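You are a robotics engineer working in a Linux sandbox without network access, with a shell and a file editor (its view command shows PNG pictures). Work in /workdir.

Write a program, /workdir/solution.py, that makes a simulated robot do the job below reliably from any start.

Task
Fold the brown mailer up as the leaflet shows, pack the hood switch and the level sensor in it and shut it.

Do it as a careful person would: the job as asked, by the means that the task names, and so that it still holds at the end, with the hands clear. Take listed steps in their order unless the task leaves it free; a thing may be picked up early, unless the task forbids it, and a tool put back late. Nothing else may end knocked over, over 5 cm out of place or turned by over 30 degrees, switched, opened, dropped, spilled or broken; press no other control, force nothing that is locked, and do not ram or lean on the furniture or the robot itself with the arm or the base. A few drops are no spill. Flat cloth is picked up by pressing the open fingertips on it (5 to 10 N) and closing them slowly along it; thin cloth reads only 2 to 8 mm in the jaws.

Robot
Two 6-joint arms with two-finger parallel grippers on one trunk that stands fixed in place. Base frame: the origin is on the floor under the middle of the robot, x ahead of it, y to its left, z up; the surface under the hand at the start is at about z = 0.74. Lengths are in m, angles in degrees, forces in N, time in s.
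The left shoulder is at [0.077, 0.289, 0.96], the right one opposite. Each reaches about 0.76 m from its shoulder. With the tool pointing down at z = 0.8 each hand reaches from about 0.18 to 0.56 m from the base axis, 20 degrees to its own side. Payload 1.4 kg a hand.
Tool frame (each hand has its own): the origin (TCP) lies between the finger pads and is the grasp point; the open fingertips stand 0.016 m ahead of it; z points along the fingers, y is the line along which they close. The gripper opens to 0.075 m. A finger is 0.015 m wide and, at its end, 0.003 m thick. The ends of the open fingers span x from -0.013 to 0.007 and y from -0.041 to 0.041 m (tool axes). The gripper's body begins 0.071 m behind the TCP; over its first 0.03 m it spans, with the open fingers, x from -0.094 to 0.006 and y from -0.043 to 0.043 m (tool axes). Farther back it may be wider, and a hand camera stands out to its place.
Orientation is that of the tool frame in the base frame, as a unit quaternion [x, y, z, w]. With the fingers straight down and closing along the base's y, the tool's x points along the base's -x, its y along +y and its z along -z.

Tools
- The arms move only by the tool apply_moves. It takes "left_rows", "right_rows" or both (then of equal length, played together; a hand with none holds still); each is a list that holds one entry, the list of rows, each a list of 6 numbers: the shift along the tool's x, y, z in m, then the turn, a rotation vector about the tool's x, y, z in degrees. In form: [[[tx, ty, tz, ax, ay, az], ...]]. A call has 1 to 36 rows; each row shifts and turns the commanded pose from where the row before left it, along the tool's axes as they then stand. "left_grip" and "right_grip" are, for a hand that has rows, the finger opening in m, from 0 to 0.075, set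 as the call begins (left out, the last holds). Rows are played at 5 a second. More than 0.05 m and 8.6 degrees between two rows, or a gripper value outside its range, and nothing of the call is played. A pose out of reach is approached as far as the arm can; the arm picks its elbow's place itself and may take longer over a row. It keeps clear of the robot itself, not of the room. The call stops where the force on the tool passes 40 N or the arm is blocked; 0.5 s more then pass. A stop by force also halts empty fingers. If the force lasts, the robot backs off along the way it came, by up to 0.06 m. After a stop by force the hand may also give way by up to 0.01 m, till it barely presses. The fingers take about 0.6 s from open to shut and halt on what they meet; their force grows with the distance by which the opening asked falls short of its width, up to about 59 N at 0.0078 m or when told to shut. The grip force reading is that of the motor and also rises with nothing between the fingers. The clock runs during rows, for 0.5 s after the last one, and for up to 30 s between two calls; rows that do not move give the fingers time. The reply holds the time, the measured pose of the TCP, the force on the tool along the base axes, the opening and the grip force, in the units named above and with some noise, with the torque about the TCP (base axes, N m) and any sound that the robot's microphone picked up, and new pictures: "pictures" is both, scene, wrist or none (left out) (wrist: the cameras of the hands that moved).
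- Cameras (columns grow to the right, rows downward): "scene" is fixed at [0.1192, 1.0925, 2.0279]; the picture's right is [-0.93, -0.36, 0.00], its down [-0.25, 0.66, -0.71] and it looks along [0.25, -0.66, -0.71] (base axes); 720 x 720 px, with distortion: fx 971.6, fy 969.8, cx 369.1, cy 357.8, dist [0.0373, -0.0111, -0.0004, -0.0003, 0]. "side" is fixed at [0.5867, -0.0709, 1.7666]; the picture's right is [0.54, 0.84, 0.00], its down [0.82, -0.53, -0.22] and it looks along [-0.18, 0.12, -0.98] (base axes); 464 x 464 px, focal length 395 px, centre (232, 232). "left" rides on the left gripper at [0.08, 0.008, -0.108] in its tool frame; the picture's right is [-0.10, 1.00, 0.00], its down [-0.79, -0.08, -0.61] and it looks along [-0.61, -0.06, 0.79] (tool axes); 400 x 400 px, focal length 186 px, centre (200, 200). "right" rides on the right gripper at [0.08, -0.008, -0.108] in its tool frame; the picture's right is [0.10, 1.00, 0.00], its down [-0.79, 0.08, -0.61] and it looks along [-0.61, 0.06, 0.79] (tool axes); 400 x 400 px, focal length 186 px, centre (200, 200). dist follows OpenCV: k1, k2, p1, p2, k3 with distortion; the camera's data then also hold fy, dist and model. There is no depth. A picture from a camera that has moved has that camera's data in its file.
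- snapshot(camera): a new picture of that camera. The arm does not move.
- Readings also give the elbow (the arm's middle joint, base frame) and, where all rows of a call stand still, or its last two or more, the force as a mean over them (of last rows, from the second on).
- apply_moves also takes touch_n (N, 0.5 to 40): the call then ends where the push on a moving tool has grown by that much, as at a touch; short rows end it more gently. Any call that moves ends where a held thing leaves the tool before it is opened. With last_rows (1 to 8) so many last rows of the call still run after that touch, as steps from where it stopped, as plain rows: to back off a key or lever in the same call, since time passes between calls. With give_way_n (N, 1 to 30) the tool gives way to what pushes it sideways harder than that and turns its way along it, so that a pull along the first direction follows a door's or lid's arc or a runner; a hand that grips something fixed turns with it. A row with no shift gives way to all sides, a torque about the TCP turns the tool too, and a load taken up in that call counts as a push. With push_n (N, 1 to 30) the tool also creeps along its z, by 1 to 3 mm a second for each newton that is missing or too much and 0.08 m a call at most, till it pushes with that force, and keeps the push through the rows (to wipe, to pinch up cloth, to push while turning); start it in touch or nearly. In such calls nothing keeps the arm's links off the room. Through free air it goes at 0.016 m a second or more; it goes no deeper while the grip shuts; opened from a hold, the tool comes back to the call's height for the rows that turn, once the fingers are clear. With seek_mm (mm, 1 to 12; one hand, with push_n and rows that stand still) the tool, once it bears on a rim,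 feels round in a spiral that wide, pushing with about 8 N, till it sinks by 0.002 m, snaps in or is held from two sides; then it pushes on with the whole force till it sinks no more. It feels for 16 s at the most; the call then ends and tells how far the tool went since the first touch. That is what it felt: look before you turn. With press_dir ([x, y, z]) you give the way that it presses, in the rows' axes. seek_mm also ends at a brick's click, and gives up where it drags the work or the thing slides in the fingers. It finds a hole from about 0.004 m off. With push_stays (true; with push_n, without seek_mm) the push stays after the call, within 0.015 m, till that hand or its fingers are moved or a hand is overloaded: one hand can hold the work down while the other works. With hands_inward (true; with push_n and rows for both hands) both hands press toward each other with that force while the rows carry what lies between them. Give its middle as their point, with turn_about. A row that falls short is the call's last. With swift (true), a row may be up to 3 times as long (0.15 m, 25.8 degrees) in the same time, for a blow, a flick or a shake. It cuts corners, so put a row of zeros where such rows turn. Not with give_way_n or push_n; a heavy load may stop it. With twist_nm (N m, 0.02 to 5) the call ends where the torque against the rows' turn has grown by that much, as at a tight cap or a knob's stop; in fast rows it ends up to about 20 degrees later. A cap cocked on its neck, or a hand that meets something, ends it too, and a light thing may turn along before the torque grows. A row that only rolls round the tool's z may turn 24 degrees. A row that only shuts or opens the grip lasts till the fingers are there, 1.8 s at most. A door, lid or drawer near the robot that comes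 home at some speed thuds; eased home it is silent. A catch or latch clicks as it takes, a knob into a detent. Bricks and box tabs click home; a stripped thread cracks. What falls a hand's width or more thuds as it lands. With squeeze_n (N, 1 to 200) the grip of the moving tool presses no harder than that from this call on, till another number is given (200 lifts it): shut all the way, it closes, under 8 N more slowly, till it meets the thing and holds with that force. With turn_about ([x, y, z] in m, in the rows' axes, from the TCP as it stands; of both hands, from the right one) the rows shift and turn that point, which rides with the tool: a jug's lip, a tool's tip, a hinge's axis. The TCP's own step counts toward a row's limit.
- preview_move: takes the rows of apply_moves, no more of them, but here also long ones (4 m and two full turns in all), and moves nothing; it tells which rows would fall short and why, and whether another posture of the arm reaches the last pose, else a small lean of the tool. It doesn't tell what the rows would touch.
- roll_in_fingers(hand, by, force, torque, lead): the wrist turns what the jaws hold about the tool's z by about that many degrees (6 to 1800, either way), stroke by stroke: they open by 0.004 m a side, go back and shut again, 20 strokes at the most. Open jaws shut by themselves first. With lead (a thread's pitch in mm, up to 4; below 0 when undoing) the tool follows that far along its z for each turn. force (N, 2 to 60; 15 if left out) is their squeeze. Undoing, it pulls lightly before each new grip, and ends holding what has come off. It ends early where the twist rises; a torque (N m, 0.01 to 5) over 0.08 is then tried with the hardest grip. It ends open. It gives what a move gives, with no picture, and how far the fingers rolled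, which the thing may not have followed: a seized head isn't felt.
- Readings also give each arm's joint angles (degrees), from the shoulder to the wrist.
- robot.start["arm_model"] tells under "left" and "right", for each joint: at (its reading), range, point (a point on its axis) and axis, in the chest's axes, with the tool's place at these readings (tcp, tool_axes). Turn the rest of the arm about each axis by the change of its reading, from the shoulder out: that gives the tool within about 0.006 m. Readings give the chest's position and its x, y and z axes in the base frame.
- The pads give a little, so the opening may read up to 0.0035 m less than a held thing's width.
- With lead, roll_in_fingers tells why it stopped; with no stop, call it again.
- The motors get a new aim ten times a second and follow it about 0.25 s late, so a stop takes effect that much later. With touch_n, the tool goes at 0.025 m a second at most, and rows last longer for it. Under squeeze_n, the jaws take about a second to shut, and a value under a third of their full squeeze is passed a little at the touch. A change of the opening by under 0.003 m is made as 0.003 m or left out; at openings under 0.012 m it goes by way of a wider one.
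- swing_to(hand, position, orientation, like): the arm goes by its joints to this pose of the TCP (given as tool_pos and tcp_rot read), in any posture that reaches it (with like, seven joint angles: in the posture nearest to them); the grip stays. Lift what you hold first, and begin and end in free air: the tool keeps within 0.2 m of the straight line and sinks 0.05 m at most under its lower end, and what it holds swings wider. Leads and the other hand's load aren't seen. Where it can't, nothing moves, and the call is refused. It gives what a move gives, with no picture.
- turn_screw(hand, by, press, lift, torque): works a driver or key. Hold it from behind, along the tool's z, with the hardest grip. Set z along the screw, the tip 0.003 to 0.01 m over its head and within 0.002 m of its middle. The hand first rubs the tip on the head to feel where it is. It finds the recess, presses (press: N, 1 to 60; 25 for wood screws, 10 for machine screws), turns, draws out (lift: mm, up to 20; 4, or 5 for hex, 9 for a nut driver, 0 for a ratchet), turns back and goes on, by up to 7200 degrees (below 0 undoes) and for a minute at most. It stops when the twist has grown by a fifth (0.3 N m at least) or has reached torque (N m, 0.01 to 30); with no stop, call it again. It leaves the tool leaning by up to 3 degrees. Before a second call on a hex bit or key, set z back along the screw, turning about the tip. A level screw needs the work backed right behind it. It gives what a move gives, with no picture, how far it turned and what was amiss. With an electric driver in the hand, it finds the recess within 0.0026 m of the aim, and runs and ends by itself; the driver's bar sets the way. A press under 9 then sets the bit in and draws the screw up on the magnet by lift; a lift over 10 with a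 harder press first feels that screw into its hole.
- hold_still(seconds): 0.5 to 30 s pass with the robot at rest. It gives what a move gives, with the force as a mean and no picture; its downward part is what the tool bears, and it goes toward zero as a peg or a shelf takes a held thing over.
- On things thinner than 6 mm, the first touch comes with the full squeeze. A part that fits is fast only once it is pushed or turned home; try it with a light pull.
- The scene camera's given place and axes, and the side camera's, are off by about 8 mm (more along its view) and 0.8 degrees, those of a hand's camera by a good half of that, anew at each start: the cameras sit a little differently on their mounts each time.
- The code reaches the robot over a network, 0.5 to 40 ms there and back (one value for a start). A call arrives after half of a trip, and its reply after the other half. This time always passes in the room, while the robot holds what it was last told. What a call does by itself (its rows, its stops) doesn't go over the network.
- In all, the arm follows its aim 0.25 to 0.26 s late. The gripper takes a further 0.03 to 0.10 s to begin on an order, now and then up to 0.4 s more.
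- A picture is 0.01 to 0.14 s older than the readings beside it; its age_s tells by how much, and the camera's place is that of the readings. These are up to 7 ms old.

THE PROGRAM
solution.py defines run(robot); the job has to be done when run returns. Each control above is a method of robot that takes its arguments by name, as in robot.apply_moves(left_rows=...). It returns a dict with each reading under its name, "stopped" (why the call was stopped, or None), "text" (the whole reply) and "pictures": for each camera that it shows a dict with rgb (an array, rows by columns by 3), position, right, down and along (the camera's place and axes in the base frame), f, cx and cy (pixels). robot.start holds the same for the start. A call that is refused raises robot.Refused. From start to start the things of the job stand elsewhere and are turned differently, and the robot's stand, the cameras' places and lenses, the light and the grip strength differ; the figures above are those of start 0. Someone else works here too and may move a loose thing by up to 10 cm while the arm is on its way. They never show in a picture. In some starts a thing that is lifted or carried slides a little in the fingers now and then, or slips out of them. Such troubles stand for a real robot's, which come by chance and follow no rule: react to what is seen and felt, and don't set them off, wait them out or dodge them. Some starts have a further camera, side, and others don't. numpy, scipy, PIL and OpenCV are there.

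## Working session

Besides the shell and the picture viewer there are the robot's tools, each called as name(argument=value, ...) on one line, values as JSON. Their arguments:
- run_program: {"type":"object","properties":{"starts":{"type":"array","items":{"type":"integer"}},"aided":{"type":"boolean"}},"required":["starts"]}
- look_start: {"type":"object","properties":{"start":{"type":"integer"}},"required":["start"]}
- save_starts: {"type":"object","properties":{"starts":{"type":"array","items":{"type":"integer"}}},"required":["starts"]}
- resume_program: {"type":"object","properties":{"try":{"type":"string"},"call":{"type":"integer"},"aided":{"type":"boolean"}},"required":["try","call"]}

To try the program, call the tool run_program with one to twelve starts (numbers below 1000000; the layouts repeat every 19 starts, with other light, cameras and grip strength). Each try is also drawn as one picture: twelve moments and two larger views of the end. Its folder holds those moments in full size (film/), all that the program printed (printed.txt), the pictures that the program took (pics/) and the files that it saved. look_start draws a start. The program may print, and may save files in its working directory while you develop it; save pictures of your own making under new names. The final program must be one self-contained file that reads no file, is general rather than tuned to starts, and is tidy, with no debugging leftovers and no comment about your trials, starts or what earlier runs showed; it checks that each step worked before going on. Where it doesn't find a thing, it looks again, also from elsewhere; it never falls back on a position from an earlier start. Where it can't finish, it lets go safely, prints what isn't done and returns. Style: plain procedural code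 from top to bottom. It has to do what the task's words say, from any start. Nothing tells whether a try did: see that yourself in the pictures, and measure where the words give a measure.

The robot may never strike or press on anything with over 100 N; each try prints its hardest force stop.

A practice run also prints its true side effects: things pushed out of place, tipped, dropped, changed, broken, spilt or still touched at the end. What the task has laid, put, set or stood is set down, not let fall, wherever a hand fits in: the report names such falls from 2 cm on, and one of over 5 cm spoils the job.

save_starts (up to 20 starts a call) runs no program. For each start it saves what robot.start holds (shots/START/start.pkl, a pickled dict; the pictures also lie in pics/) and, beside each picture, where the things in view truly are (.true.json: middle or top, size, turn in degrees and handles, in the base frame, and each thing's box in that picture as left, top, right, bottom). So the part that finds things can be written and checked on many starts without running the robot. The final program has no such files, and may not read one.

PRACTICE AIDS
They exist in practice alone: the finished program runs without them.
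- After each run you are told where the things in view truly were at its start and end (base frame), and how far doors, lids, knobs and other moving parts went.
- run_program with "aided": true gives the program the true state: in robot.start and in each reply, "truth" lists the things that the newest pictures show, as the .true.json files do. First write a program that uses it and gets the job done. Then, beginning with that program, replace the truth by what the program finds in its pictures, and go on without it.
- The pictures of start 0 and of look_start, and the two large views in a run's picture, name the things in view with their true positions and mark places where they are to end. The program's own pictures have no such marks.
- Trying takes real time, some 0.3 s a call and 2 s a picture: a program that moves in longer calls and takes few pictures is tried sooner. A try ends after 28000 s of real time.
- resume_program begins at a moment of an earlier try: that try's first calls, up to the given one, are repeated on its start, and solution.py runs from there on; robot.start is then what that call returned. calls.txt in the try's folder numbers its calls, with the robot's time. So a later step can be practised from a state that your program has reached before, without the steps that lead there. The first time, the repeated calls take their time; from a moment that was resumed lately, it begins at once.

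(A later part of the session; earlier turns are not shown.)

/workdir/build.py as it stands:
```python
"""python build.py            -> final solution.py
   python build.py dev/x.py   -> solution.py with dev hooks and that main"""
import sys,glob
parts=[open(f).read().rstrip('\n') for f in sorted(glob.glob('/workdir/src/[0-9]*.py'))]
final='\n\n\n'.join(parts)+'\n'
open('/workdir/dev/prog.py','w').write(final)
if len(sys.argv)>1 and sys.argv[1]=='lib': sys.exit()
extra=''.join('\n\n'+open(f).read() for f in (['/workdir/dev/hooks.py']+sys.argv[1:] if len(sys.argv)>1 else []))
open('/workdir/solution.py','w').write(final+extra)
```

```bash
cd /workdir && cat src/50_work.py src/52_look.py src/53_hold.py src/55_plan.py src/60_walls.py
```

```text
# ---------------------------------------------------------------- moves in the mailer's frame

def grasp(p, z, y, camera, x=0.0):
    return tool_at(np.array(p), facing(z, y, camera), np.array([x, 0, TIP[2]]))


def poke(hand, p, bearing, forward, outward):
    """Shut fingers at p that lean toward the front wall and the hand's own side, the camera on that bearing."""
    z, camera = lean((-X, forward), (Y * SIDE[hand], outward)), np.r_[cs(bearing * SIDE[hand]), 0]
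    return grasp(p, z, np.cross(z, camera), camera, TIP[0])


def push(G, force, point=None, torque=0):
    """The pose with a torque and a force that acts at that point, or else at the fingertips."""
    lever = (tf(G, TIP) if point is None else point) - G[:3, 3]
    return G, np.r_[force, np.cross(lever, force) + torque]


def in_room(place):
    G, wrench = place if isinstance(place, tuple) else (place, np.zeros(6))
    return S.M @ G, (wrench.reshape(2, 3) @ S.M[:3, :3].T).ravel()


def travel(hand, *way, width=None):
    """Through free air."""
    move({hand: map(in_room, way)}, width=width, squeeze=None if width is None else 200)


def go(hand, *way, step=0.012, angle=6, rest=1, width=None, squeeze=None):
    """At the work."""
    move({hand: map(in_room, way)}, step, angle, rest, width, squeeze)


def local(hand):
    return inv(S.M) @ tool(hand)


def drawn_back(G, distance):
    return G @ pose(-Z * distance)


def stiffness(hand, tip):
    """The force for each m that this point of the tool is pushed aside."""
    J = jacobian(hand, joints(hand))
    J = S.M[:3, :3].T @ (J[:3] + np.cross(J[3:].T, tool(hand)[:3, :3] @ tip).T)
    return np.linalg.inv(J / STIFFNESS @ J.T)


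def press(hand, G, width, force, point, high):
    travel(hand, pose(Z * (high + 0.04)) @ G, pose(Z * high) @ G, width=width)
    go(hand, pose(Z * 0.003) @ G)
    go(hand, *[push(pose(-Z * 0.001) @ G, -f * Z, point) for f in (2, force)], step=0.002)


def pinch(hand, what, rows=2):
    grip(hand, 0, rows)
    if opening(hand) > 0.005:
        grip(hand)
    if not 0.0012 < opening(hand) < 0.007:
        raise Trouble('the %s hand did not get hold of the %s' % (hand, what))
# ---------------------------------------------------------------- looking

def watch_pose(hand):
    return poke(hand, [-0.02, SIDE[hand] * 0.17, 0.16], 100, 5, 35)


def views_of(*free):
    """Pictures of both hands, the free ones from beside the mailer."""
    if free:
        move({hand: [S.M @ watch_pose(hand)] for hand in free}, rest=2, width=0.075, squeeze=200)
    return [develop(snap(hand)) for hand in HANDS]


def look(*free, changed=()):
    views = views_of(*free)
    return fit(views, dict.fromkeys(changed, 10), (16, 11, 8, 5, 3, 3))


def aimed(hand, x, y, z, inward, forward):
    return pose([x, SIDE[hand] * y, z], turn(Z, -SIDE[hand] * inward) @ turn(Y, -forward) @ DOWN)


def tour(stations):
    """Pictures of both hands from each pair of poses."""
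    views = []
    for poses in stations:
        move({hand: [T] for hand, T in zip(HANDS, poses)}, rest=2, width=0.075, squeeze=200)
        views += [snap(hand) for hand in HANDS]
    return views


def survey():
    """Finds the blank, the table and the leaflet, and learns how the arms and their cameras are off."""
    S.brown, S.angles, views = {}, dict.fromkeys(NAMES, 0.0), []
    for stations in (((0.26, 0.2, 0.98, 0, 0), (0.32, 0.16, 1.04, 0, 25), (0.31, 0.36, 1.0, -20, 18)),
                     ((0.33, 0.3, 1.0, 40, 10), (0.4, 0.2, 1.02, 20, 25))):
        views = learn_brown(views + tour([[aimed(hand, *station) for hand in HANDS] for station in stations]))
        for hand in HANDS:
            adjust(hand, 0 * USUAL_ERRORS)
            seat_camera(hand, [develop(view) for view in views if view.camera == hand])
        S.M = on_table(0.36, 0.0, 0)
        S.M = find_mailer([develop(view) for view in views[:4] + views[6:]], (0.2, 0.3, 70))[0]
        share = calibrate(views, (45, 35, 25, 18, 12, 8, 5, 3))
        S.table = find_table([develop(view) for view in views])
        S.leaflet, plain = find_leaflet(views)
        if share > 0.7 and plain > 1.5:
            return views
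    raise Trouble('the mailer and its leaflet were not found')


def calibrate_close():
    """Calibrates again in postures like those of the work."""
    stations = [[S.M @ poke(hand, [u, SIDE[hand] * v, z], *angles) for hand in HANDS] for u, v, z, *angles in (
        (0.02, 0.16, 0.11, 110, 0, 10), (0, 0.17, 0.14, 90, 0, 38), (-0.04, 0.14, 0.1, 135, 28, 38),
        (-0.06, 0.13, 0.13, 180, 28, 5), (-0.02, 0.12, 0.11, 210, 10, 35))]
    views = tour([poses for poses in stations if min(map(ease, HANDS, poses)) > 3])
    if calibrate(views, (20, 12, 8, 5, 3, 3)) < 0.7:
        raise Trouble('the flat mailer does not show clearly')
# ---------------------------------------------------------------- holding the mailer

def over_lid(hand, outward):
    """Tool axes on the flat blank that point from the tuck flap to the base and close across the card."""
    return facing(-X - Y * SIDE[hand] * np.tan(np.radians(outward)), Z, Y * SIDE[hand])


def lid_grasp(hand, a, outward=64):
    G = tool_at(np.array([0.124, SIDE[hand] * 0.066, MID]), over_lid(hand, outward), TIP * Z)
    return panel('back', {'back': a}) @ G


def beside_lid(hand, a):
    return pose([0, SIDE[hand] * 0.07, 0.015]) @ lid_grasp(hand, a, 54)


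def front_grasp(hand, a):
    out = Y * SIDE[hand]
    return panel('front', {'front': a}) @ grasp(-X * 0.08 + out * 0.04 + Z * MID, X - out, Z, out)


def side_grasp(hand):
    return grasp([-0.025, SIDE[hand] * 0.0847, 0.043], lean((-X, 48)), Y, -X, TIP[0])


def holding(hand):
    return [(hand, lid_grasp(hand, 88)), (hand, beside_lid(hand, 88))]


def lid_borne(hand, force, a):
    """The hand on the lid sets the back wall to that angle and bears the mailer down."""
    return push(lid_grasp(hand, a), -force * (Z + X / 9), np.array([0.049, SIDE[hand] * 0.035, 0.067]))


def side_borne(hand, force):
    return push(side_grasp(hand), -force * Z, np.array([-0.015, SIDE[hand] * 0.055, 0]))


def hold_lid(hand):
    travel(hand, beside_lid(hand, S.angles['back']), width=0.06)
    S.holds[hand] = 'lid'
    go(hand, lid_grasp(hand, S.angles['back']), step=0.015)
    pinch(hand, 'lid', 3)


def hold_front(hand):
    G = front_grasp(hand, S.angles['front'])
    travel(hand, pose([0, SIDE[hand] * 0.08, 0.06]) @ G, pose(Z * 0.04) @ G, width=0.04)
    S.holds[hand] = 'front'
    go(hand, G)
    pinch(hand, 'front wall')
    go(hand, push(front_grasp(hand, 93), -12 * Z, np.array([-0.049, SIDE[hand] * 0.03, 0]), Y * 0.22), angle=3)


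def hold_side(hand):
    G = side_grasp(hand)
    travel(hand, pose([0, SIDE[hand] * 0.05, 0.06]) @ G, pose(Z * 0.04) @ G, width=0.034)
    S.holds[hand] = 'side'
    go(hand, G)
    grip(hand, 0, 3, 30)
    if not 0.006 < opening(hand) < 0.014:
        raise Trouble('the %s hand did not get hold of the side wall' % hand)


def release(hand):
    """Lets go of the mailer and draws the hand clear of it."""
    held, S.holds[hand] = S.holds[hand], None
    if held is None:
        return
    go(hand, local(hand), rest=0)
    let_go(hand, 0.05 if held == 'lid' else 0.026)
    if held == 'lid':
        go(hand, beside_lid(hand, S.angles['back']), step=0.025, rest=0)
    else:
        go(hand, *[pose([-0.008, SIDE[hand] * v, z]) @ local(hand) for v, z in ((0, 0.038), (0.12, 0.06))],
           step=0.025, rest=0)
# ---------------------------------------------------------------- where the work is done

FLOOR = block((-0.049, 0.049), (-0.088, 0.088), (0,))


def shelf_room(points):
    """How far points keep from the shelf on the robot's trunk."""
    return np.maximum(points[..., 0] - 0.165, points[..., 2] - 0.86)


def ease(hand, T):
    """How freely the hand takes each pose, in degrees to the joints' stops and mm to what stands about."""
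    corners = np.vstack(hand_blocks(0.03)) @ np.swapaxes(T[..., :3, :3], -1, -2) + T[..., None, :3, 3]
    room = np.minimum(shelf_room(corners) - 0.005, leaflet_room(corners))
    return np.minimum(spare(reading_for(hand, T)), room.min(-1) * 1000)


def corners_of(angles):
    return np.vstack([tf(panel(name, angles), OUTLINES[name]) for name in NAMES])


def softest(scores):
    return -3 * np.logaddexp.reduce(-np.array(scores) / 3)


def best_place(work):
    """Where the mailer best stands for this (hand, pose) list, how good that is, and how good its present place."""
    corners, here = corners_of(S.angles), spot_of(S.M)

    def score(tries):
        return softest(
            [ease(hand, on_table(*tries.T) @ G) for hand, G in work]
            + [leaflet_room(placed(here + part * (tries - here), corners)).min(1) * 1000 + 22 - 14 * part
               for part in (0.3, 0.65, 1)]
            + [table_room(placed(tries, FLOOR)).min(1) * 1000 + 12, 26 - np.linalg.norm((tries - [0.39, 0, 0]) * [60, 50, 0.25], axis=1)])

    best, good = search(score, (0.38, 0, 0), (0.14, 0.17, 45), 2000)
    return on_table(*best), good, score(here[None])[0]


def drag(target):
    """Slides the flat blank under the fingertips of both hands."""
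    def spot(hand, M, u, z):
        return tool_at(tf(M, [u, 0.108 * SIDE[hand], CARD + z]), turn(Z, -60 * SIDE[hand]) @ turn(Y, -15) @ DOWN)

    start, end = S.M, moved(S.M, 1.1 * gap(target, S.M))
    u = max((0, 0.075, 0.15),
            key=lambda u: min([12] + [ease(hand, spot(hand, M, u, 0)) for hand in HANDS for M in (start, end)]))
    move({hand: [spot(hand, start, u, z) for z in (0.09, 0.04)] for hand in HANDS}, width=0, squeeze=200)
    move({hand: [spot(hand, start, u, 0.003)] for hand in HANDS}, 0.012, rest=1)
    ways = {}
    for hand in HANDS:
        track = [spot(hand, M, u, -0.001) for M in [start] + between(start, end, 0.005, 3)]
        ways[hand] = [push(track[0], -f * Z) for f in (2, 4, 6, 8, 8)] + [
            push(B, 3.2 * unit((B - A)[:3, 3]) - 8 * Z) for A, B in zip(track, track[1:])]
    move(ways, rest=1)
    move({hand: [tool(hand), pose(Z * 0.05) @ tool(hand)] for hand in HANDS}, 0.03)
    S.M = target


def lay_out():
    """Brings the blank to where its back wall can be raised, and tells by which hand."""
    plans = {hand: best_place(back_work(hand)) for hand in HANDS}
    hand = max(HANDS, key=lambda hand: plans[hand][1] - 20 * np.linalg.norm(gap(plans[hand][0], S.M)[:3]))
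    for _ in range(4):
        target, best, now = best_place(back_work(hand))
        if now > best - 2.5:
            break
        drag(target)
        look(*HANDS)
    return hand


def carry(hand, G, work):
    """The hand that holds the mailer at G sets it where the work is best done."""
    target, best, now = best_place(work)
    if now < best - 2:
        move({hand: [pose(Z * 0.002) @ tool(hand), target @ pose(Z * 0.002) @ G, target @ G]}, 0.015, 4, 1)
        S.M = target
# ---------------------------------------------------------------- the back and the front wall

KEEP = 0.61


def tipped(a):
    return about(*HINGES['base'], a)


def ear_lifter(side, a):
    """One fingertip on the back wall and one beyond its ear, turned about the first; and that point."""
    out = Y * SIDE[side]
    p = X * 0.073 + out * 0.078 + Z * 0.002
    return about(p, np.cross(out, Z), a) @ grasp(p + out * 0.0285, lean((-X, 8)), out, -X, 0.004), p


def wall_lifter(hand, a):
    """One fingertip on the side wall and one behind the raised ear, turned about the back wall's hinge."""
    out = Y * SIDE[hand]
    hinge = HINGES['back'][0] + out * 0.0992
    return about(hinge, -Y, a - 1.5) @ grasp(hinge + [0.0275, 0, 0.0006], lean((out, 8)), X, out, 0.0048), hinge


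def ear_grasp(hand, wall, a, ear):
    away, out, name = PANELS[wall][1], Y * SIDE[hand], '%s %s ear' % (hand, wall)
    G = grasp(away * 0.069 + out * 0.117 + Z * MID, -away - 1.11 * out, Z, out)
    return panel(name, {wall: a, name: ear}) @ G


def ear_give(a):
    """The ear is bent outward as its wall goes over, which keeps the hand off the side wall."""
    return np.interp(a, [88, 120, 145, 153], [0, -12, -21, -32])


def back_work(hand):
    return ([(OTHER[hand], ear_lifter(hand, a)[0]) for a in (0, 36)]
            + [(hand, wall_lifter(hand, a)[0]) for a in (0, 48)] + holding(OTHER[hand])
            + [(hand, ear_grasp(hand, 'back', a, ear)) for a, ear in ((42, 18), (95, 0), (155, -30))])


def front_work(hand):
    return ([(OTHER[hand], tipped(a) @ lid_grasp(OTHER[hand], 85)) for a in (0, 30)]
            + [(hand, tipped(b) @ ear_grasp(hand, 'front', a - b, ear_give(a))) for a, b in ((48, 30), (70, 0), (155, 0))])


def lift_ear(side):
    """Catches the edge of the flat back ear with the far hand and bends it up a little."""
    hand, out = OTHER[side], Y * SIDE[side]
    G, p = ear_lifter(side, -2)

    def lifting(a):
        return push(ear_lifter(side, a)[0], -24 * Z - 5 * out, p, np.cross(out, Z) * np.clip(a / 100, 0, 0.1))

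    press(hand, G, 0.057, 24, p, 0.02)
    go(hand, lifting(-2), rest=4, width=0.02, squeeze=11)
    go(hand, *map(lifting, np.linspace(3, 36, 8)), angle=1.8, rest=0)
    let_go(hand, opening(hand) + 0.016)
    go(hand, pose(Z * 0.015 + out * 0.004) @ ear_lifter(side, 29)[0], pose(Z * 0.06) @ ear_lifter(side, 12)[0],
       step=0.025, rest=0)
    S.angles[side + ' back ear'] = 18


def lift_back(hand):
    """Levers the back wall through the first stiffness of its crease, by the rear edge of the raised ear."""
    G, hinge = wall_lifter(hand, 0)

    def lifting(a, torque):
        return push(wall_lifter(hand, a)[0], -10 * Z, hinge, -Y * torque)

    press(hand, G, 0.059, 4, hinge, 0.035)
    grip(hand, 0.02, 3, 25)
    go(hand, *[lifting(a, min(0.38, a * 0.032)) for a in range(0, 49, 6)], angle=3.1, rest=0)
    wait(4)
    go(hand, lifting(25, 0), angle=4)
    let_go(hand, 0.06)
    go(hand, drawn_back(local(hand), 0.05), step=0.025, rest=0)
    S.angles['back'] = 22


def pinch_ear(hand, wall, start, tilt, width):
    """Takes the ear by its faces, the hand turned as if the wall had risen to the start angle."""
    ear = S.angles['%s %s ear' % (hand, wall)]
    G = tipped(tilt) @ ear_grasp(hand, wall, start - tilt, ear)
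    G[:3, 3] += ((tipped(tilt) @ ear_grasp(hand, wall, S.angles[wall], ear))[:3, 3] - G[:3, 3]) * (1 if tilt else 0.5)
    travel(hand, pose(Z * 0.04) @ drawn_back(G, 0.07), drawn_back(G, 0.045), width=width)
    go(hand, G)
    pinch(hand, wall + ' ear')


def bend(hand, wall, start, top, tilt):
    """Bends the wall by its ear far past upright, since the card springs back, and eases it back again."""
    name, away = '%s %s ear' % (hand, wall), PANELS[wall][1]
    first, ear, rest = S.angles[wall], S.angles[name], KEEP * (top - 10)
    hinge, axis = HINGES[wall][0] + Y * SIDE[hand] * 0.085, HINGES[wall][1]

    def bent(a, ear, tilt, torque):
        down = 7 * min(1, torque / 0.3) * (1 - tilt / 45) + max(0, torque - 0.38) * 25
        return push(tipped(tilt) @ ear_grasp(hand, wall, a - tilt, ear), -down * Z, hinge, axis * torque)

    def need(a):
        return np.clip(0.03 * (a - first), 0, 0.38) + np.interp(a, [134, 146], [0, 0.2])

    def rising(a):
        return bent(a, ear_give(a) + np.interp(a, [start, max(100, start + 5)], [ear, 0]),
                    np.interp(a, [start, start + 22], [tilt, 0]), need(a))

    go(hand, *map(rising, np.linspace(start, top, 28)), step=0.025, rest=3)
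    aim = top
    for _ in range(3):
        face = local(hand)[:3, 1] * ear_grasp(hand, wall, 0, 0)[2, 1]
        short = top - np.degrees(np.arctan2(-face @ away, face[2])) % 360
        if short < 1:
            break
        aim += min(short, 5)
        go(hand, rising(aim), rest=3)
    wait(5)
    go(hand, *[bent(a, min(-8, ear_give(a)), 0, need(top) * (a - rest) / (top - rest))
               for a in np.linspace(top, rest, 9)[1:]], step=0.025, angle=8)
    let_go(hand, 0.028)
    go(hand, drawn_back(local(hand), 0.04), pose(Z * 0.03) @ drawn_back(local(hand), 0.08), step=0.025, rest=0)
    S.angles.update({wall: rest, name: -5, 'base': 0})


def raise_back(hand):
    ear = hand + ' back ear'
    park(hand)
    lift_ear(hand)
    travel(OTHER[hand], watch_pose(OTHER[hand]))
    look(*HANDS, changed=[ear])
    if S.angles[ear] < 8:
        raise Trouble('ear')
    lift_back(hand)
    look(hand, changed=['back', ear])
    if S.angles['back'] < 12:
        raise Trouble('back')
    pinch_ear(hand, 'back', 42, 0, 0.034)
    bend(hand, 'back', 42, 151, 0)
    S.angles[hand + ' wing'] = -18
    look(hand, changed=['back', ear, hand + ' wing'])


def raise_front(hand):
    holder = OTHER[hand]
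    hold_lid(holder)
    back = S.angles['back']
    carry(holder, lid_grasp(holder, back), front_work(hand))
    go(holder, lid_borne(holder, 8, back + 2))
    look(hand)

    def tipping(a):
        return push(tipped(a) @ lid_grasp(holder, back), -3 * Z, X * 0.049)

    go(holder, *map(tipping, (0, 10, 20, 30)), step=0.025, angle=5)
    S.angles['base'] = 30
    look(changed=['base'])
    pinch_ear(hand, 'front', 48, S.angles['base'], 0.05)
    go(holder, tipping(20), tipping(10), lid_borne(holder, 14, back + 2), step=0.025)
    bend(hand, 'front', 48, 151, S.angles['base'])
    look(hand, changed=['front', hand + ' front ear'])
```

```bash
cd /workdir && cat src/65_sides.py src/70_parts.py src/75_lid.py
```

```text
# ---------------------------------------------------------------- the ears and the side walls

def ear_pusher(hand, wall, a):
    """The fingertips on the outer face of an ear that is folded so far, and the way that they push."""
    B = panel('%s %s ear' % (hand, wall), {wall: min(S.angles[wall], 89), '%s %s ear' % (hand, wall): a})
    if wall == 'front':
        p = [-0.063, SIDE[hand] * 0.121, -0.003]
        stance = [np.interp(a, [0, 60, 110, 165], angles)
                  for angles in ((245, 215, 210, 210), (35, 22, 15, -3), (28, 39, 45, 45))]
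    else:
        p = [np.interp(a, [60, 140], [0.072, 0.066]), SIDE[hand] * 0.117, -0.003]
        stance = 225, np.interp(a, [0, 110], [7, 40]), 48
    return poke(hand, tf(B, p), *stance), B[:3, 2]


def side_pose(hand, v, z, outward, forward=38, width=0.0):
    """The tip of the inner finger at that distance from the middle and that height."""
    R = turn(X, -SIDE[hand] * outward) @ turn(Y, -forward) @ DOWN
    return tool_at(np.array([-0.003, SIDE[hand] * v, z]), R, TIP - Y * SIDE[hand] * width / 2)


def deep_pose(hand, z, width, forward=52):
    """The jaws astride the side wall near the back, the outer finger on the wall."""
    return pose(X * 0.032) @ side_pose(hand, 0.0902 - width, z, 0, forward, width)


def side_work(hand):
    return (holding('left') + holding('right')
            + [(hand, ear_pusher(hand, wall, a)[0]) for wall in ('front', 'back') for a in (-25, 60, 110, 165)]
            + [(hand, side_pose(hand, *place)) for place in ((0.22, 0.007, 60, 15), (0.133, 0.08, 43))]
            + [(hand, deep_pose(hand, 0.01, 0.01))])


def fold_ear(hand, wall, top=165):
    """Pushes the ear inward, nearly flat against its wall, so that it stays at a right angle."""
    name = '%s %s ear' % (hand, wall)
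    first = S.angles[name]

    def pushing(a, share=1):
        G, way = ear_pusher(hand, wall, a)
        return push(G, way * share * np.clip(0.2 * (a - first), 0, 2.2))

    G = ear_pusher(hand, wall, first - 25)[0]
    off = unit(Y * SIDE[hand] + Z * (wall == 'front' or first > 30))
    travel(hand, pose(off * 0.05 + Z * 0.05) @ G, width=0)
    go(hand, pose(off * 0.035) @ G, G, step=0.015, rest=0)
    go(hand, *map(pushing, np.linspace(first - 15, top, 15)), step=0.007, rest=10)
    G = ear_pusher(hand, wall, 75)[0]
    go(hand, *[pushing(a, (a - 85) / (top - 85)) for a in np.linspace(top, 85, 5)[1:]], G, drawn_back(G, 0.08),
       step=0.02, rest=0)
    S.angles[name] = 92


def fold_ears(hand):
    holder = OTHER[hand]
    carry(holder, lid_grasp(holder, 89), side_work(hand))
    go(holder, lid_borne(holder, 12, 89))
    look(hand)
    for wall in ('front', 'back'):
        fold_ear(hand, wall)
        look(hand, changed=['%s %s ear' % (hand, wall)])


def get_under_side(hand):
    """The other hand lifts the mailer and sets the side wall down on this hand's fingertips."""
    holder, out = OTHER[hand], Y * SIDE[hand]
    H, G = lid_grasp(holder, S.angles['back'] - 4), side_pose(hand, 0.18, 0.007, 60, 15)
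    go(holder, H, pose(Z * 0.025) @ H, step=0.01)
    travel(hand, pose(out * 0.05 + Z * 0.05) @ G, width=0)
    go(hand, pose(out * 0.04 + Z * 0.002) @ G, G, step=0.015)
    go(holder, H, lid_borne(holder, 3, 90), lid_borne(holder, 18, 92), step=0.01)


def roll_side(hand):
    """Raises the side wall and creases its top flat onto the ears, so that its spring will drive the tab down."""
    for angles, width in (((15, 30, 45), 0), ((65, 78, 90), 0.052)):
        go(hand, *[side_push(hand, *([0.0882, MID] + 0.09 * cs(a)), np.interp(a, [20, 90], [60, 30]),
                             np.interp(a, [10, 60], [15, 38]), width, 1, a) for a in angles], rest=0, width=width)
    go(hand, *[side_push(hand, *([0.085, 0.057] + radius * cs(90 + a)), max(0, 30 - a / 3), 38, 0.052, 3, min(175, 90 + a))
               for a, radius in ((15, 0.032), (35, 0.028), (60, 0.023), (90, 0.023), (122, 0.032))], step=0.008, rest=0)


def close_side(hand):
    """Closes the jaws low down on the doubled wall, so that its tab slides over the base to the slot."""
    for width, z, force in ((0.038, 0.024, 1.5), (0.029, 0.017, 1.5), (0.019, 0.014, 0), (0.0088, 0.014, 0)):
        go(hand, push(deep_pose(hand, z, width, 44), -force * Z), step=0.008, rest=3, width=width)
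    if opening(hand) > 0.0102:
        for width in (0, 0.014):
            grip(hand, width, 4)


def press_wall(hand, wall, top):
    """Pushes the front wall inward with the fingertips, so that it comes to rest more upright."""
    first = S.angles[wall]

    def pushing(a, force):
        B = panel(wall, {wall: a})
        return push(poke(hand, tf(B, [-0.092, SIDE[hand] * 0.045, -0.003]), 100, np.interp(a, [80, 150], [38, 25]), 22),
                    force * (B[:3, 2] - 0.3 * Z))

    G = pushing(first - 25, 0)[0]
    travel(hand, drawn_back(G, 0.07), width=0)
    go(hand, G, step=0.015, rest=0)
    go(hand, pushing(first, 0), pushing(top, 6.5), step=0.006, rest=0)
    wait(6)
    go(hand, pushing(85, 0), G, drawn_back(G, 0.07), rest=0)


def side_push(hand, v, z, outward, forward, width, force, a=180):
    """The same with a push; its angle is counted from upward toward the middle."""
    return push(side_pose(hand, v, z, outward, forward, width), turn(X, SIDE[hand] * a) @ Z * force,
                np.array([-0.003, SIDE[hand] * v, z]))


def lock_side(hand, clicks):
    """The jaws loosely keep the tab over its slot while the palm presses on the wall's top until the tab clicks."""
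    G = deep_pose(hand, 0.013, 0.0095)
    for width, force in ((0.0088, 18), (0.014, 24), (0.0072, 27), (0.014, 29)):
        go(hand, pose(Z * 0.006) @ G, step=0.004, rest=4, width=width)
        go(hand, G, push(G, -force * Z, tf(G, PALM)), step=0.003, rest=4)
        go(hand, local(hand))
        if S.clicks > clicks:
            break
    let_go(hand, 0.026)
    go(hand, side_pose(hand, 0.086, 0.07, 0), step=0.02, rest=0)


def fold_side(hand):
    before = S.clicks
    if S.angles['front'] < 84:
        press_wall(hand, 'front', 95)
        look(hand, changed=['front'])
    get_under_side(hand)
    look()
    roll_side(hand)
    close_side(hand)
    lock_side(hand, before)
    S.angles.update({hand + ' ' + part: 90 for part in ('outer', 'top', 'inner', 'front ear', 'back ear')})
    S.angles.update(front=88, back=90)
    look(hand)
    if S.clicks == before:
        raise Trouble('side')
# ---------------------------------------------------------------- the two parts

# name: the width that the jaws read, the turn of the grip from the long axis, and the place in the mailer
PARTS = {'hood switch': (0.0295, 0, 0.034), 'level sensor': (0.0464, 28, -0.03)}
PACK_LEAN = 36


def homeward(hand, p):
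    return (LINKS[0] * [1, SIDE[hand], 1] - p) * [1, 1, 0]


def nearer_hand(p):
    return HANDS[int(p[1] < 0)]


def find_part(name):
    """Looks from close above, first where the part was last seen and then ever farther from there."""
    last = S.part[name][:3, 3]
    places = [last] + sorted(block((0.32, 0.52), (-0.5, -0.24, 0.24, 0.5), (TABLE,)),
                             key=lambda p: np.linalg.norm(p - last))
    for p in places:
        for _ in range(2):
            hand = nearer_hand(p)
            home = homeward(hand, p)
            slant = np.interp(np.linalg.norm(home), [0.3, 0.6], [0, 35])
            park(OTHER[hand])
            move({hand: [drawn_back(grasp(p, lean((unit(home), slant)), np.cross(Z, home), home), 0.14)]},
                 rest=2, width=0.075, squeeze=200)
            plain, T = spot_part(name, develop(snap(hand)))
            if plain < 0.3:
                break
            if np.linalg.norm(T[:3, 3] - p) < 0.06 and plain > 0.45:
                S.part[name] = T
                return T
            p = T[:3, 3]
    raise Trouble('the %s was not found' % name)


def part_grasp(bearing, slant):
    """In the frame of the part's label."""
    toward = np.r_[cs(bearing), 0]
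    return grasp(Z * 0.003 - toward * slant / 7000, lean((toward, slant)), np.cross(Z, toward), toward, 0.002)


def best_grasp(name, hand, T, slants):
    options = [part_grasp(end + way * PARTS[name][1], slant) for slant in slants for end in (0, 180) for way in (1, -1)]
    eases = [np.minimum(np.minimum(ease(hand, T @ G), ease(hand, T @ pose(Z * 0.08) @ G)), 25) for G in options]
    return np.array(options)[np.argmax(eases, 0)], np.max(eases, 0)


def rake(hand, p):
    """Draws a part that lies too far off nearer, with the fingertips behind it."""
    home = unit(homeward(hand, p))
    G = grasp(p - home * 0.055 + Z * 0.004, lean((home, 33)), np.cross(Z, home), home, 0.007)
    move({hand: [pose(Z * 0.05) @ G]}, width=0.02, squeeze=200)
    move({hand: [G, pose(home * 0.11) @ G, pose(home * 0.1 + Z * 0.06) @ G]}, 0.012)


def holds(hand, name):
    return -0.005 < opening(hand) - PARTS[name][0] < 0.009


def pick(name, slants):
    """Takes hold of the part where it lies; tells with which hand, and the grasp."""
    for _ in range(5):
        T = find_part(name)
        hand = nearer_hand(T[:3, 3])
        G, easy = best_grasp(name, hand, T, slants)
        if easy < 8:
            rake(hand, T[:3, 3])
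            continue
        move({hand: [T @ pose(Z * 0.05) @ G]})
        move({hand: [T @ G]}, 0.015, rest=1)
        grip(hand, 0, 5, 30)
        if holds(hand, name):
            return hand, G
        let_go(hand, 0.075)
        move({hand: [T @ pose(Z * 0.07) @ G]})
    raise Trouble('the %s could not be picked up' % name)


def set_aside(name):
    """Moves the part out of the way of the blank and the hands, to where it is easily picked up later."""
    for _ in range(3):
        if abs(find_part(name)[1, 3]) > 0.42:
            break
        hand, G = pick(name, (0, 20, PACK_LEAN))
        T = S.part[name]

        def score(tries):
            there = on_table(*tries.T)
            return softest([ease(hand, there @ G), best_grasp(name, hand, there, (PACK_LEAN,))[1],
                            table_room(there[:, :3, 3]) * 250, (abs(tries[:, 1]) - 0.4) * 400])

        there = on_table(*search(score, (0.42, SIDE[hand] * 0.44, spot_of(T)[2]), (0.1, 0.04, 60), 500)[0])
        move({hand: [T @ pose(Z * 0.012) @ G, there @ pose(Z * 0.012) @ G, there @ G]}, 0.02, rest=1)
        if holds(hand, name):
            S.part[name] = there
        let_go(hand, 0.075)
        move({hand: [there @ pose(Z * 0.07) @ G]})


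def packed(name, hand):
    go(hand, poke(hand, [-0.025, SIDE[hand] * 0.06, 0.12], 100, 12, 10), step=0.04, angle=8, rest=2, width=0.075)
    plain, T = spot_part(name, develop(snap(hand)))
    return plain > 0.3 and (abs(spot_of(inv(S.M) @ T)[:2]) < [0.026, 0.06]).all()


def pack(name):
    for _ in range(4):
        hand, G = pick(name, (PACK_LEAN,))
        inside = pose([0, PARTS[name][2], CARD]) @ part_grasp(180, PACK_LEAN)
        beside = pose([-0.02, SIDE[hand] * 0.17 - PARTS[name][2], 0.015]) @ inside
        above = pose([-0.004, 0, 0.08]) @ inside
        go(hand, inv(S.M) @ S.part[name] @ pose(Z * 0.015) @ G, beside, pose(Z * 0.065) @ beside, above, step=0.025)
        if holds(hand, name):
            go(hand, inside)
            let_go(hand, opening(hand) + 0.012)
            go(hand, pose(Z * 0.01) @ above, step=0.025, rest=0)
        done = packed(name, hand)
        look(hand)
        if done:
            return
    raise Trouble('the %s is not in the mailer' % name)
# ---------------------------------------------------------------- the lid

def flap_grasp(hand, name, a):
    u, v, outward = (0.214, 0.025, 38) if name == 'tuck' else (0.15, 0.094, 55)
    return panel_at(name, a) @ tool_at(np.array([u, SIDE[hand] * v, MID]), over_lid(hand, outward), TIP * Z)


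def astride(hand, name, beyond, inside, width):
    """The open jaws over a flap's hinge, the front fingertip so far beyond it and inside the lid; and that tip."""
    tuck = name == 'tuck'
    R = over_lid(hand, 38 if tuck else 74)
    tip = finger(R, Z, width, 0.004 * tuck)
    hinge = HINGES[name][0] + (Y * SIDE[hand] * 0.03 if tuck else X * 0.15)
    return panel('lid', S.angles) @ tool_at(hinge + PANELS[name][1] * beyond + Z * inside, R, tip), tip


def on_flap(hand, name, a, radius, width=0.046):
    """The front fingertip on the outer face of a flap that is folded so far."""
    c, s = cs(a)
    return astride(hand, name, radius * c + 0.0015 * s, radius * s - 0.0045 * max(c, 0), width)


def ridge_pose(hand, a, width, lag):
    """The jaws over the tuck flap's hinge, the rear fingertip on the lid, the tool turned less than the lid."""
    L = panel_at('lid', a)
    R = turn(Y, lag) @ L[:3, :3] @ over_lid(hand, 38)
    tip = finger(R, -L[:3, 2], width)
    return tool_at(tf(L, [0.182, SIDE[hand] * 0.03, 0]), R, tip), tip


def flap_work(hand, name):
    return [(hand, flap_grasp(hand, name, a)) for a in (0, 55)] + [
        (hand, on_flap(hand, name, a, 0.04)[0]) for a in (0, 170)]


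def shut_work(hand):
    return [(hand, ridge_pose(hand, a, 0.03, lag)[0]) for a, lag in ((0, 0), (35, 0), (70, 35), (90, 90))]


def crack(hand, name):
    """Takes the flap by its faces and bends it through the first stiffness of its crease."""
    first = S.angles[name]
    G = flap_grasp(hand, name, first)
    torque = panel('lid', S.angles)[:3, :3] @ HINGES[name][1] * (0.18 if name == 'tuck' else 0.1)
    travel(hand, pose(Y * SIDE[hand] * 0.04) @ drawn_back(G, 0.07), drawn_back(G, 0.055), width=0.04)
    go(hand, G, step=0.015)
    pinch(hand, name)
    go(hand, *[push(flap_grasp(hand, name, a), 0 * Z, torque=torque) for a in np.linspace(first, 55, 10)[1:]], angle=8)
    go(hand, *[flap_grasp(hand, name, a) for a in (47, 38, 30)], angle=8.4, rest=0)
    let_go(hand, 0.025, 1)
    go(hand, drawn_back(flap_grasp(hand, name, 30), 0.06), step=0.025, rest=0)
    S.angles[name] = 26


def sweep(hand, name, radius, force):
    """Folds the flap past a right angle with the front fingertip, pushing harder wherever that falls behind."""
    first, extra = S.angles[name], np.zeros(3)
    travel(hand, on_flap(hand, name, first, 0.07)[0], on_flap(hand, name, first - 18, 0.066)[0], width=0.046)
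    go(hand, *[on_flap(hand, name, first - a, radius)[0] for a in (22, 3)], rest=0)
    for a in np.arange(118, first + 10, -18)[::-1]:
        G, tip = on_flap(hand, name, a, radius)
        way = panel_at(name, a)[:3, 2]
        go(hand, push(G, way * np.interp(a, [35, 60], [0, force]) + extra, tf(G, tip)), step=0.008)
        extra += 0.6 * stiffness(hand, tip) @ (tf(G, tip) - tf(local(hand), tip))


def fold_tuck(hand):
    """The tuck flap is creased only a little: its spring is what keeps the lid shut."""
    sweep(hand, 'tuck', 0.038, 3)
    G = astride(hand, 'tuck', 0.06, 0.02, 0.046)[0]
    go(hand, *[on_flap(hand, 'tuck', a, 0.038)[0] for a in (90, 60)], G, pose(Y * SIDE[hand] * 0.13) @ G,
       step=0.02, rest=0)
    S.angles['tuck'] = 65


def fold_wing(hand, nip=0.011):
    """Sweeps the wing in and nips it nearly flat against the lid, so that it stays at a right angle."""
    name = hand + ' wing'
    sweep(hand, name, 0.034, 2.2)
    for deep, width, force in ((0.02, 0.034, 1.5), (0.023, 0.025, 1.1), (0.025, 0.016, 0.7), (0.025, nip, 0)):
        G, tip = astride(hand, name, -deep, width - 0.003, width)
        go(hand, push(G, -Y * SIDE[hand] * force, tf(G, tip)), step=0.008, width=width)
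    wait(0.5)
    go(hand, *[astride(hand, name, *place)[0]
               for place in ((-0.022, 0.03, 0.04), (-0.01, 0.05, 0.062), (0.035, 0.05, 0.062))], rest=0, width=0.062)
    S.angles[name] = 90


def shut_lid(hand):
    """One finger keeps the tuck flap folded under while the other brings the lid down."""
    lid, tuck, gape = S.angles['lid'], S.angles['tuck'], 0.029

    def folding(a):
        G, tip = on_flap(hand, 'tuck', a, 0.031, 0.044)
        return push(G, -Z * np.interp(a, [tuck, 115], [0, 0.7]), tf(G, tip))

    def closing(a, width, lag, down, forward=0):
        G, tip = ridge_pose(hand, a, width, lag)
        return push(G, -Z * down - X * forward, tf(G, tip * [1, min(1, a / 30 - 1), 1]))

    G = folding(tuck - 12)[0]
    travel(hand, pose(Y * SIDE[hand] * 0.05 + Z * 0.04) @ G, pose(Z * 0.025) @ G, width=0.044)
    go(hand, G, *map(folding, np.linspace(tuck, 115, 5)), step=0.008)
    go(hand, closing(lid, gape, 0, 1), rest=2, width=gape)
    go(hand, *[closing(a, gape, 0, 1, f) for a, f in ((5, 1), (10, 2), (15, 2), (18, 1), (20, 0.3))], step=0.008)
    release(OTHER[hand])
    for part in ((25, 30, 35, 40), (48, 55), (62, 70)):
        go(hand, *[closing(a, gape, max(0, a - 38), 1.2) for a in part], step=0.008)
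    for a, lag, down in ((74, 50, 1.5), (82, 72, 2), (90, 90, 3), (90, 90, 7), (90, 90, 14)):
        go(hand, closing(a, 0.042, lag, down), step=0.006, rest=2, width=0.042)
    wait(5)
    G = ridge_pose(hand, 88, 0.042, 88)[0]
    go(hand, G, pose(Z * 0.01) @ G, pose(Z * 0.06) @ G)
    S.angles.update(lid=89, tuck=91)
```

```bash
cd /workdir && cat dev/m1.py dev/hooks.py dev/dry.py dev/ed.py dev/off.py
```

```text
def show(tag,share=0):
    if D.dry: return
    M,A=truth_state();e=spot_of(inv(M)@S.M);n=max(t['n'] for t in D.truth.values())
    print('#%d %.0fs %s'%(D.n,S.reply['time_s'],tag),'%.2f'%share,'[%.0f %.0f %.0f]'%tuple(spot_of(M)*[1000,1000,1]),'e[%.0f %.0f %.1f]'%(e[0]*1000,e[1]*1000,e[2]),
      *['%s=%.0f/%.0f'%(short(k),A[k],S.angles[k]) for k in NAMES if k in A and (abs(A[k]-D.last.get(k,0))>2.5 or abs(A[k]-S.angles[k])>4)]);D.last=A
D.last={}
def look(*free,changed=()):
    views=views_of(*free)
    if D.dry: return 1
    D.log.append(([v.n for v in views],free,changed));pickle.dump(D.log,open('looks.pkl','wb'))
    M,A=truth_state();S.M=M;S.angles.update({k:a for k,a in A.items() if k=='base' or D.truth[TRUE[k]]['n']>=D.n-1});keep=dict(S.angles)
    share=fit(views,{},(8,5,3,3));show(','.join(map(short,changed)),share);S.angles=keep
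    if np.linalg.norm(gap(S.M,M)[:3])>.006: S.M=M
    return share
def st_survey():
    if D.dry:
        vars(S).update({k:v for k,v in pickle.load(open('/tmp/S%d.pkl'%(D.start%19+19),'rb')).items() if k in('table','leaflet','M','angles','brown')});S.brown=dict(left=.5,right=.5)
        S.part={k:on_table(*np.array(D.truth[k]['centre'][:2]),D.truth[k]['yaw']) for k in PARTS};return
    views=survey();show('survey')
    S.part={name:max((spot_part(name,v) for v in views),key=lambda f:f[0])[1] for name in PARTS}
def st_aside():
    for name in PARTS: set_aside(name);print(name,spot_of(S.part[name]).round(3),D.truth[name]['centre'],D.truth[name]['yaw'])
def st_lay(): S.hand=lay_out();calibrate_close();show('cal '+S.hand)
def st_back(): raise_back(S.hand)
def st_front(): raise_front(S.hand)
def swap():
    release(OTHER[S.hand]);S.hand=OTHER[S.hand];look(S.hand,changed=['back']);hold_lid(OTHER[S.hand])
def st_ears1(): fold_ears(S.hand);swap()
def st_ears2(): fold_ears(S.hand)
def st_side1(): fold_side(S.hand);swap()
def st_side2():
    o=OTHER[S.hand];carry(o,lid_grasp(o,89),side_work(S.hand));go(o,lid_borne(o,12,89));look(S.hand);fold_side(S.hand);release(o);look(o)
def st_pack():
    for name in PARTS: pack(name);print(name,(tf(inv(S.M),D.truth[name]['centre'])*1000).round())
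def st_tuck():
    h=S.hand;o=OTHER[h];look(*HANDS);hold_lid(o);carry(o,lid_grasp(o,89),flap_work(h,'tuck')+flap_work(h,h+' wing')+holding(o)+[(h,pose(Z*.04-X*.02)@side_grasp(h))]);go(o,lid_borne(o,12,91));look(h)
    crack(h,'tuck');look(h,changed=['tuck']);fold_tuck(h);look(h,changed=['tuck'])
def st_wing1():
    h=S.hand;w=h+' wing';crack(h,w);look(h,changed=[w]);fold_wing(h);look(h,changed=[w]);release(OTHER[h]);S.hand=OTHER[h];look(S.hand)
def st_wing2():
    h=S.hand;o=OTHER[h];w=h+' wing';hold_side(o);carry(o,side_grasp(o),flap_work(h,w)+shut_work(h)+[(o,pose(Z*.04-X*.02)@side_grasp(o))]);go(o,side_borne(o,12));look(h)
    crack(h,w);look(h,changed=[w]);fold_wing(h);look(h,changed=[w])
def st_shut():
    h=S.hand;o=OTHER[h];go(o,side_borne(o,8));shut_lid(h);look(*HANDS,changed=['lid','tuck']);wait(5);look(changed=['lid'])
STAGES='survey aside lay back front ears1 ears2 side1 side2 pack tuck wing1 wing2 shut'.split()
FROM=None;TRACE=()
import sys
_play=play
def play(plan,**options):
    f=sys._getframe(1);names=[]
    while f: names.append(f.f_code.co_name);f=f.f_back
    try: _play(plan,**options)
    finally:
        if set(names)&set(TRACE) and not D.dry:
            h=list(plan)[0];snap(h);M,A=truth_state();G=inv(M)@tool(h);w=opening(h)
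            print('  #%d'%D.n,h[0],*[str((tf(G,[.004,s*w/2,.016])*1000).round().astype(int).tolist()).replace(',','') for s in(-1,1)][:2 if w>.012 else 1],'w%.1f/%.0f'%(w*1000,S.reply[h+'_gripper_force']),'F',*np.round(S.reply[h+'_contact_force']@M[:3,:3]).astype(int),S.reply.get('heard') or '',
              *['%s=%.0f'%(short(k),A[k]) for k in NAMES if k in A and abs(A[k]-D.last.get(k,0))>1.5]);D.last.update({k:A[k] for k in A if abs(A[k]-D.last.get(k,0))>1.5})
def run(robot):
    todo=STAGES
    if FROM: restore(robot,FROM+'.pkl');todo=STAGES[STAGES.index(FROM.split('/')[-1]):]
    else: begin(Proxy(robot))
    try:
        for st in todo: checkpoint(st);D.stage=st;globals()['st_'+st]()
    except Trouble as e: print('TROUBLE',D.stage,e)
_run=run
def run(robot):
    try: _run(robot)
    finally:
        if not D.dry: _print(open('log.txt').read().split('\n')[-2][:200])
# ================================================================ development hooks
import pickle,os,time
D=SimpleNamespace(n=0,truth={},views=0,log=[],dry=False)
TRUE={'front':'front wall','back':'back wall','lid':'lid','tuck':'tuck flap'}
CENTRE={'base':(0,0),'front':(-76.3,0),'back':(76.7,0),'lid':(151.4,0),'tuck':(222.8,0)}
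for _h,_s in SIDE.items():
    TRUE.update({_h+' front ear':_h+' front ear',_h+' back ear':_h+' back ear',_h+' wing':_h+' lid wing',_h+' outer':_h+' outer wall',_h+' top':_h+' wall top',_h+' inner':_h+' inner wall'})
    CENTRE.update({_h+' front ear':(-75,106.1*_s),_h+' back ear':(75,106.1*_s),_h+' outer':(0,116*_s),_h+' top':(0,146.8*_s),_h+' inner':(0,176.8*_s),_h+' wing':(151.8,96.6*_s)})
def learn(r):
    if 'truth' in r and r['truth']: D.truth.update({t['name'].replace('brown mailer ',''):dict(t,n=D.n) for t in r['truth']})
class Proxy:
    def __init__(s,robot): s._r=robot;s.start=robot.start;s.Refused=robot.Refused;learn(robot.start)
    def __getattr__(s,k):
        f=getattr(s._r,k)
        def call(**kw):
            try: r=f(**kw)
            finally: D.n+=1
            learn(r)
            if r.get('stopped') and 'left the tool' not in r['stopped']: print('#%d STOP'%D.n,r['stopped'][:110])
            return r
        return call
def short(k): return ''.join(w[0] for w in k.split()) if ' ' in k else {'front':'F','back':'B'}.get(k,k)
def truth_state(truth=None):
    truth=truth or D.truth;n=max(t['n'] for k,t in truth.items() if k in TRUE.values());A={k:truth[v]['now'] for k,v in TRUE.items() if v in truth};P=[];Q=[]
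    A['base']=truth['brown mailer'].get('tilt',0) if truth.get('brown mailer',{}).get('n')==n else 0
    for k,v in dict(TRUE,base='brown mailer').items():
        if v in truth and truth[v]['n']==n: P.append(tf(panel(k,A),np.r_[CENTRE[k],1.4]/1000)[:2]);Q.append(truth[v]['centre'][:2])
    P=np.array(P);Q=np.array(Q);p=P-P.mean(0);q=Q-Q.mean(0)
    a=np.degrees(np.arctan2((p[:,0]*q[:,1]-p[:,1]*q[:,0]).sum(),(p*q).sum()))
    return on_table(*(Q.mean(0)-turn(Z,a)[:2,:2]@P.mean(0)),a),A
_snap=snap
def snap(camera):
    v=_snap(camera)
    if not D.dry:
        os.makedirs('v',exist_ok=True);v.n=D.n
        d=dict(vars(v),truth=dict(D.truth),S={k:getattr(S,k,None) for k in('offset','mount','stand','seat','errors','M','angles','brown')});d['rgb']=cv2.imencode('.png',v.rgb)[1]
        pickle.dump(d,open('v/%04d.pkl'%D.n,'wb'))
    return v
def checkpoint(name):
    if D.dry: return
    os.makedirs('st',exist_ok=True);d={k:v for k,v in vars(S).items() if k!='robot'};d['reply']={k:v for k,v in S.reply.items() if k not in('pictures','truth')}
    pickle.dump((d,D.n,D.truth),open('st/%s.pkl'%name,'wb'))
def restore(robot,f):
    d,D.n,D.truth=pickle.load(open('/workdir/runs/'+f,'rb'));vars(S).update(d);S.robot=Proxy(robot)
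_print=print
def print(*a,**k):
    if D.dry or not hasattr(S,'robot'): return _print(*a,**k)
    with open('log.txt','a') as f: _print(*a,file=f,**k)
"""A fake robot: goes where it is told."""
import sys;sys.path[:0]=['/workdir','/workdir/my']
import numpy as np,cam
from scipy.spatial.transform import Rotation
class Fake:
    class Refused(Exception): pass
    def __init__(s,P,n):
        s.P=P;s.start=dict(cam.start(n));s.start['truth']=list(cam.truth(n).values());s.T={h:P.read_pose(s.start,h) for h in P.HANDS};s.w={h:.075 for h in P.HANDS};s.t=0;s.log=[];s.q={h:P.ik(h,s.T[h]) for h in P.HANDS}
    def reply(s):
        r=dict(s.start,stopped=None,text='',time_s=s.t,heard='click');r['text']='';r.pop('truth')
        for h in s.T:
            T=s.P.fk(h,s.q[h]);r[h+'_tool_pos']=T[:3,3];r[h+'_tcp_rot']=Rotation.from_matrix(T[:3,:3]).as_quat();r[h+'_gripper_width']=s.w[h]
        return r
    def apply_moves(s,**k):
        P=s.P;n=max(len(k[h+'_rows'][0]) for h in s.T if h+'_rows' in k);assert n<=36;import inspect;f=sys._getframe(1)
        while f.f_code.co_name in('call','play','move','go','travel','grip','let_go','<lambda>'): f=f.f_back
        who=f.f_code.co_name
        for i in range(n):
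            for h in s.T:
                if h+'_rows' not in k: continue
                r=np.array(k[h+'_rows'][0][i]);assert np.linalg.norm(r[:3])<=.05 and np.linalg.norm(r[3:])<=8.6
                s.T[h]=s.T[h]@P.pose(r[:3],P.from_vector(np.radians(r[3:])));s.w[h]=k.get(h+'_grip',s.w[h]);assert 0<=s.w[h]<=.075
                w,m=P.friction(s.q[h]);a=P.ik(h,s.T[h])-m-P.jacobian(h,s.q[h]).T@P.S.load[h]/P.STIFFNESS;s.q[h]=np.clip(s.q[h],a-w,a+w)
            s.log.append((dict(s.T),dict(s.w),P.D.stage+':'+who))
        s.t+=n/5+.5;return s.reply()
    def hold_still(s,seconds): s.t+=seconds;return s.reply()
    def snapshot(s,camera): return s.reply()
if __name__=='__main__':
    import solution as P
    from design import hands_clear,shelf
    P.D.dry=True;P.pinch=lambda h,w,rows=2:P.grip(h,0,rows);P.holds=lambda *a:True;P.calibrate=lambda *a:1;P.develop=lambda v:v
    P.spot_part=lambda name,v:(1,P.S.M if sys._getframe(1).f_code.co_name=='packed' else P.S.part[name])
    for n in map(int,sys.argv[1:]):
        print('start',n);P.D.start=n;f=Fake(P,n);P.run(f);R={}
        for T,w,st in f.log[::2]:
            W=[-.044,0,-.2];a,b=T['left'],T['right']
            R.setdefault(st,[]).append([min(P.spare(P.ik(h,T[h])) for h in T),min(shelf(T[h],w[h]) for h in T)*1000,min(hands_clear(a,w['left'],b,w['right']),hands_clear(b,w['right'],a,w['left'])),np.linalg.norm(P.tf(a,W)-P.tf(b,W))*1000,min(P.leaflet_room(P.tf(T[h],np.vstack(P.hand_blocks(w[h])))).min() for h in T)*1000])
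        print('%.0fs'%f.t,*['%s%s'%(k,np.min(v,0).astype(int).tolist()) for k,v in R.items() if (np.min(v,0)<[3,6,35,185,5]).any()])
import glob
def sub(a,b,n=1):
    hits=[f for f in glob.glob('/workdir/src/*.py')+['/workdir/dev/m1.py'] if a in open(f).read()]
    assert len(hits)==1 or (n==0 and hits),(a,hits)
    for f in hits:
        s=open(f).read();assert n==0 or s.count(a)==n,(a,s.count(a));open(f,'w').write(s.replace(a,b))
def redef(text):
    """Replaces whole top-level functions by name."""
    import re
    for part in re.split(r'\n\n\n(?=def )',text.strip('\n')):
        name=re.match(r'def (\w+)',part).group(1);hits=[f for f in glob.glob('/workdir/src/*.py') if '\ndef %s('%name in open(f).read()]
        if hits:
            f=hits[0];s=open(f).read();a=s.index('\ndef %s('%name)+1;b=s.find('\n\n\n',a);s=s[:a]+part+(s[b:] if b>0 else '\n');at=a+len(part)
        else: s=s[:at]+'\n\n\n'+part+s[at:];at+=3+len(part)
        open(f,'w').write(s)
def drop(*names):
    for name in names:
        f=[f for f in glob.glob('/workdir/src/*.py') if '\ndef %s('%name in open(f).read()][0];s=open(f).read();a=s.index('\ndef %s('%name)+1;b=s.find('\n\n\n',a)
        open(f,'w').write(s[:a]+s[b+3:] if b>0 else s[:a].rstrip('\n')+'\n')
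"""Offline helpers."""
import sys,glob,pickle,os,subprocess;sys.path[:0]=['/workdir/dev','/workdir/my']
subprocess.run([sys.executable,'/workdir/build.py','lib'])
exec(compile(open('/workdir/dev/prog.py').read(),'/workdir/dev/prog.py','exec'));exec(compile(open('/workdir/dev/hooks.py').read(),'/workdir/dev/hooks.py','exec'))
np.set_printoptions(precision=3,suppress=True,linewidth=170)
def loadview(f,state=True):
    d=pickle.load(open(f,'rb'));d['rgb']=cv2.imdecode(d['rgb'],1);v=SimpleNamespace(**d);v.file=f
    if state: vars(S).update({k:x for k,x in v.S.items() if x is not None})
    if v.S.get('brown'): develop(v)
    return v
def views(run): return [loadview(f) for f in sorted(glob.glob(f'/workdir/runs/{run}/v/*.pkl'))]
def mont(ims,cols,out='/workdir/my/a.png',size=None,labels=None):
    ims=[np.ascontiguousarray(np.dstack([i]*3) if i.ndim==2 else i).astype(np.uint8) for i in ims]
    if size: ims=[cv2.resize(i,(size,size*i.shape[0]//i.shape[1]),interpolation=cv2.INTER_AREA if size<i.shape[1] else cv2.INTER_CUBIC) for i in ims]
    for i,l in zip(ims,labels or []): cv2.putText(i,str(l),(3,14),0,.45,(255,255,0),1)
    ims+=[0*ims[0]]*(-len(ims)%cols)
    cv2.imwrite(out,np.vstack([np.hstack(ims[k:k+cols]) for k in range(0,len(ims),cols)])[...,::-1])
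def true_eye(v,M,A,reaches=(20,14,9,6,4,3,3)):
    """Camera pose from the picture alone."""
    develop(v);v.pose=M@inv(S.M)@v.pose;F=frames_of(M,A)
    for r in reaches:
        e=outline(v,F);d,w,W=measure(v,e,r);J=np.c_[-W@loose(v.pose[:3,3],.02,5),np.ones(len(d))*.003];x=np.zeros(7)
        for k in range(6): p=J.T*w/((r/6)**2+(d-J@x)**2);x=np.linalg.solve(p@J+np.eye(7),p@d)
        v.pose=moved(v.pose,np.r_[x[:3]*.02,np.radians(x[3:6]*5)])
    v.H=(W.T*w)@W
    return v.pose,np.median(abs(d)),len(d),x[6]*.3
def overlay(v,M,A,k=2,col=((0,0,255),(255,0,0))):
    im=cv2.resize(v.rgb,None,fx=k,fy=k,interpolation=cv2.INTER_CUBIC);e=outline(v,frames_of(M,A))
    for p,b in zip(e.place,e.backed): cv2.circle(im,tuple(int(x) for x in np.round((p+.5)*k-.5)),1,col[int(b)],-1)
    return im
```

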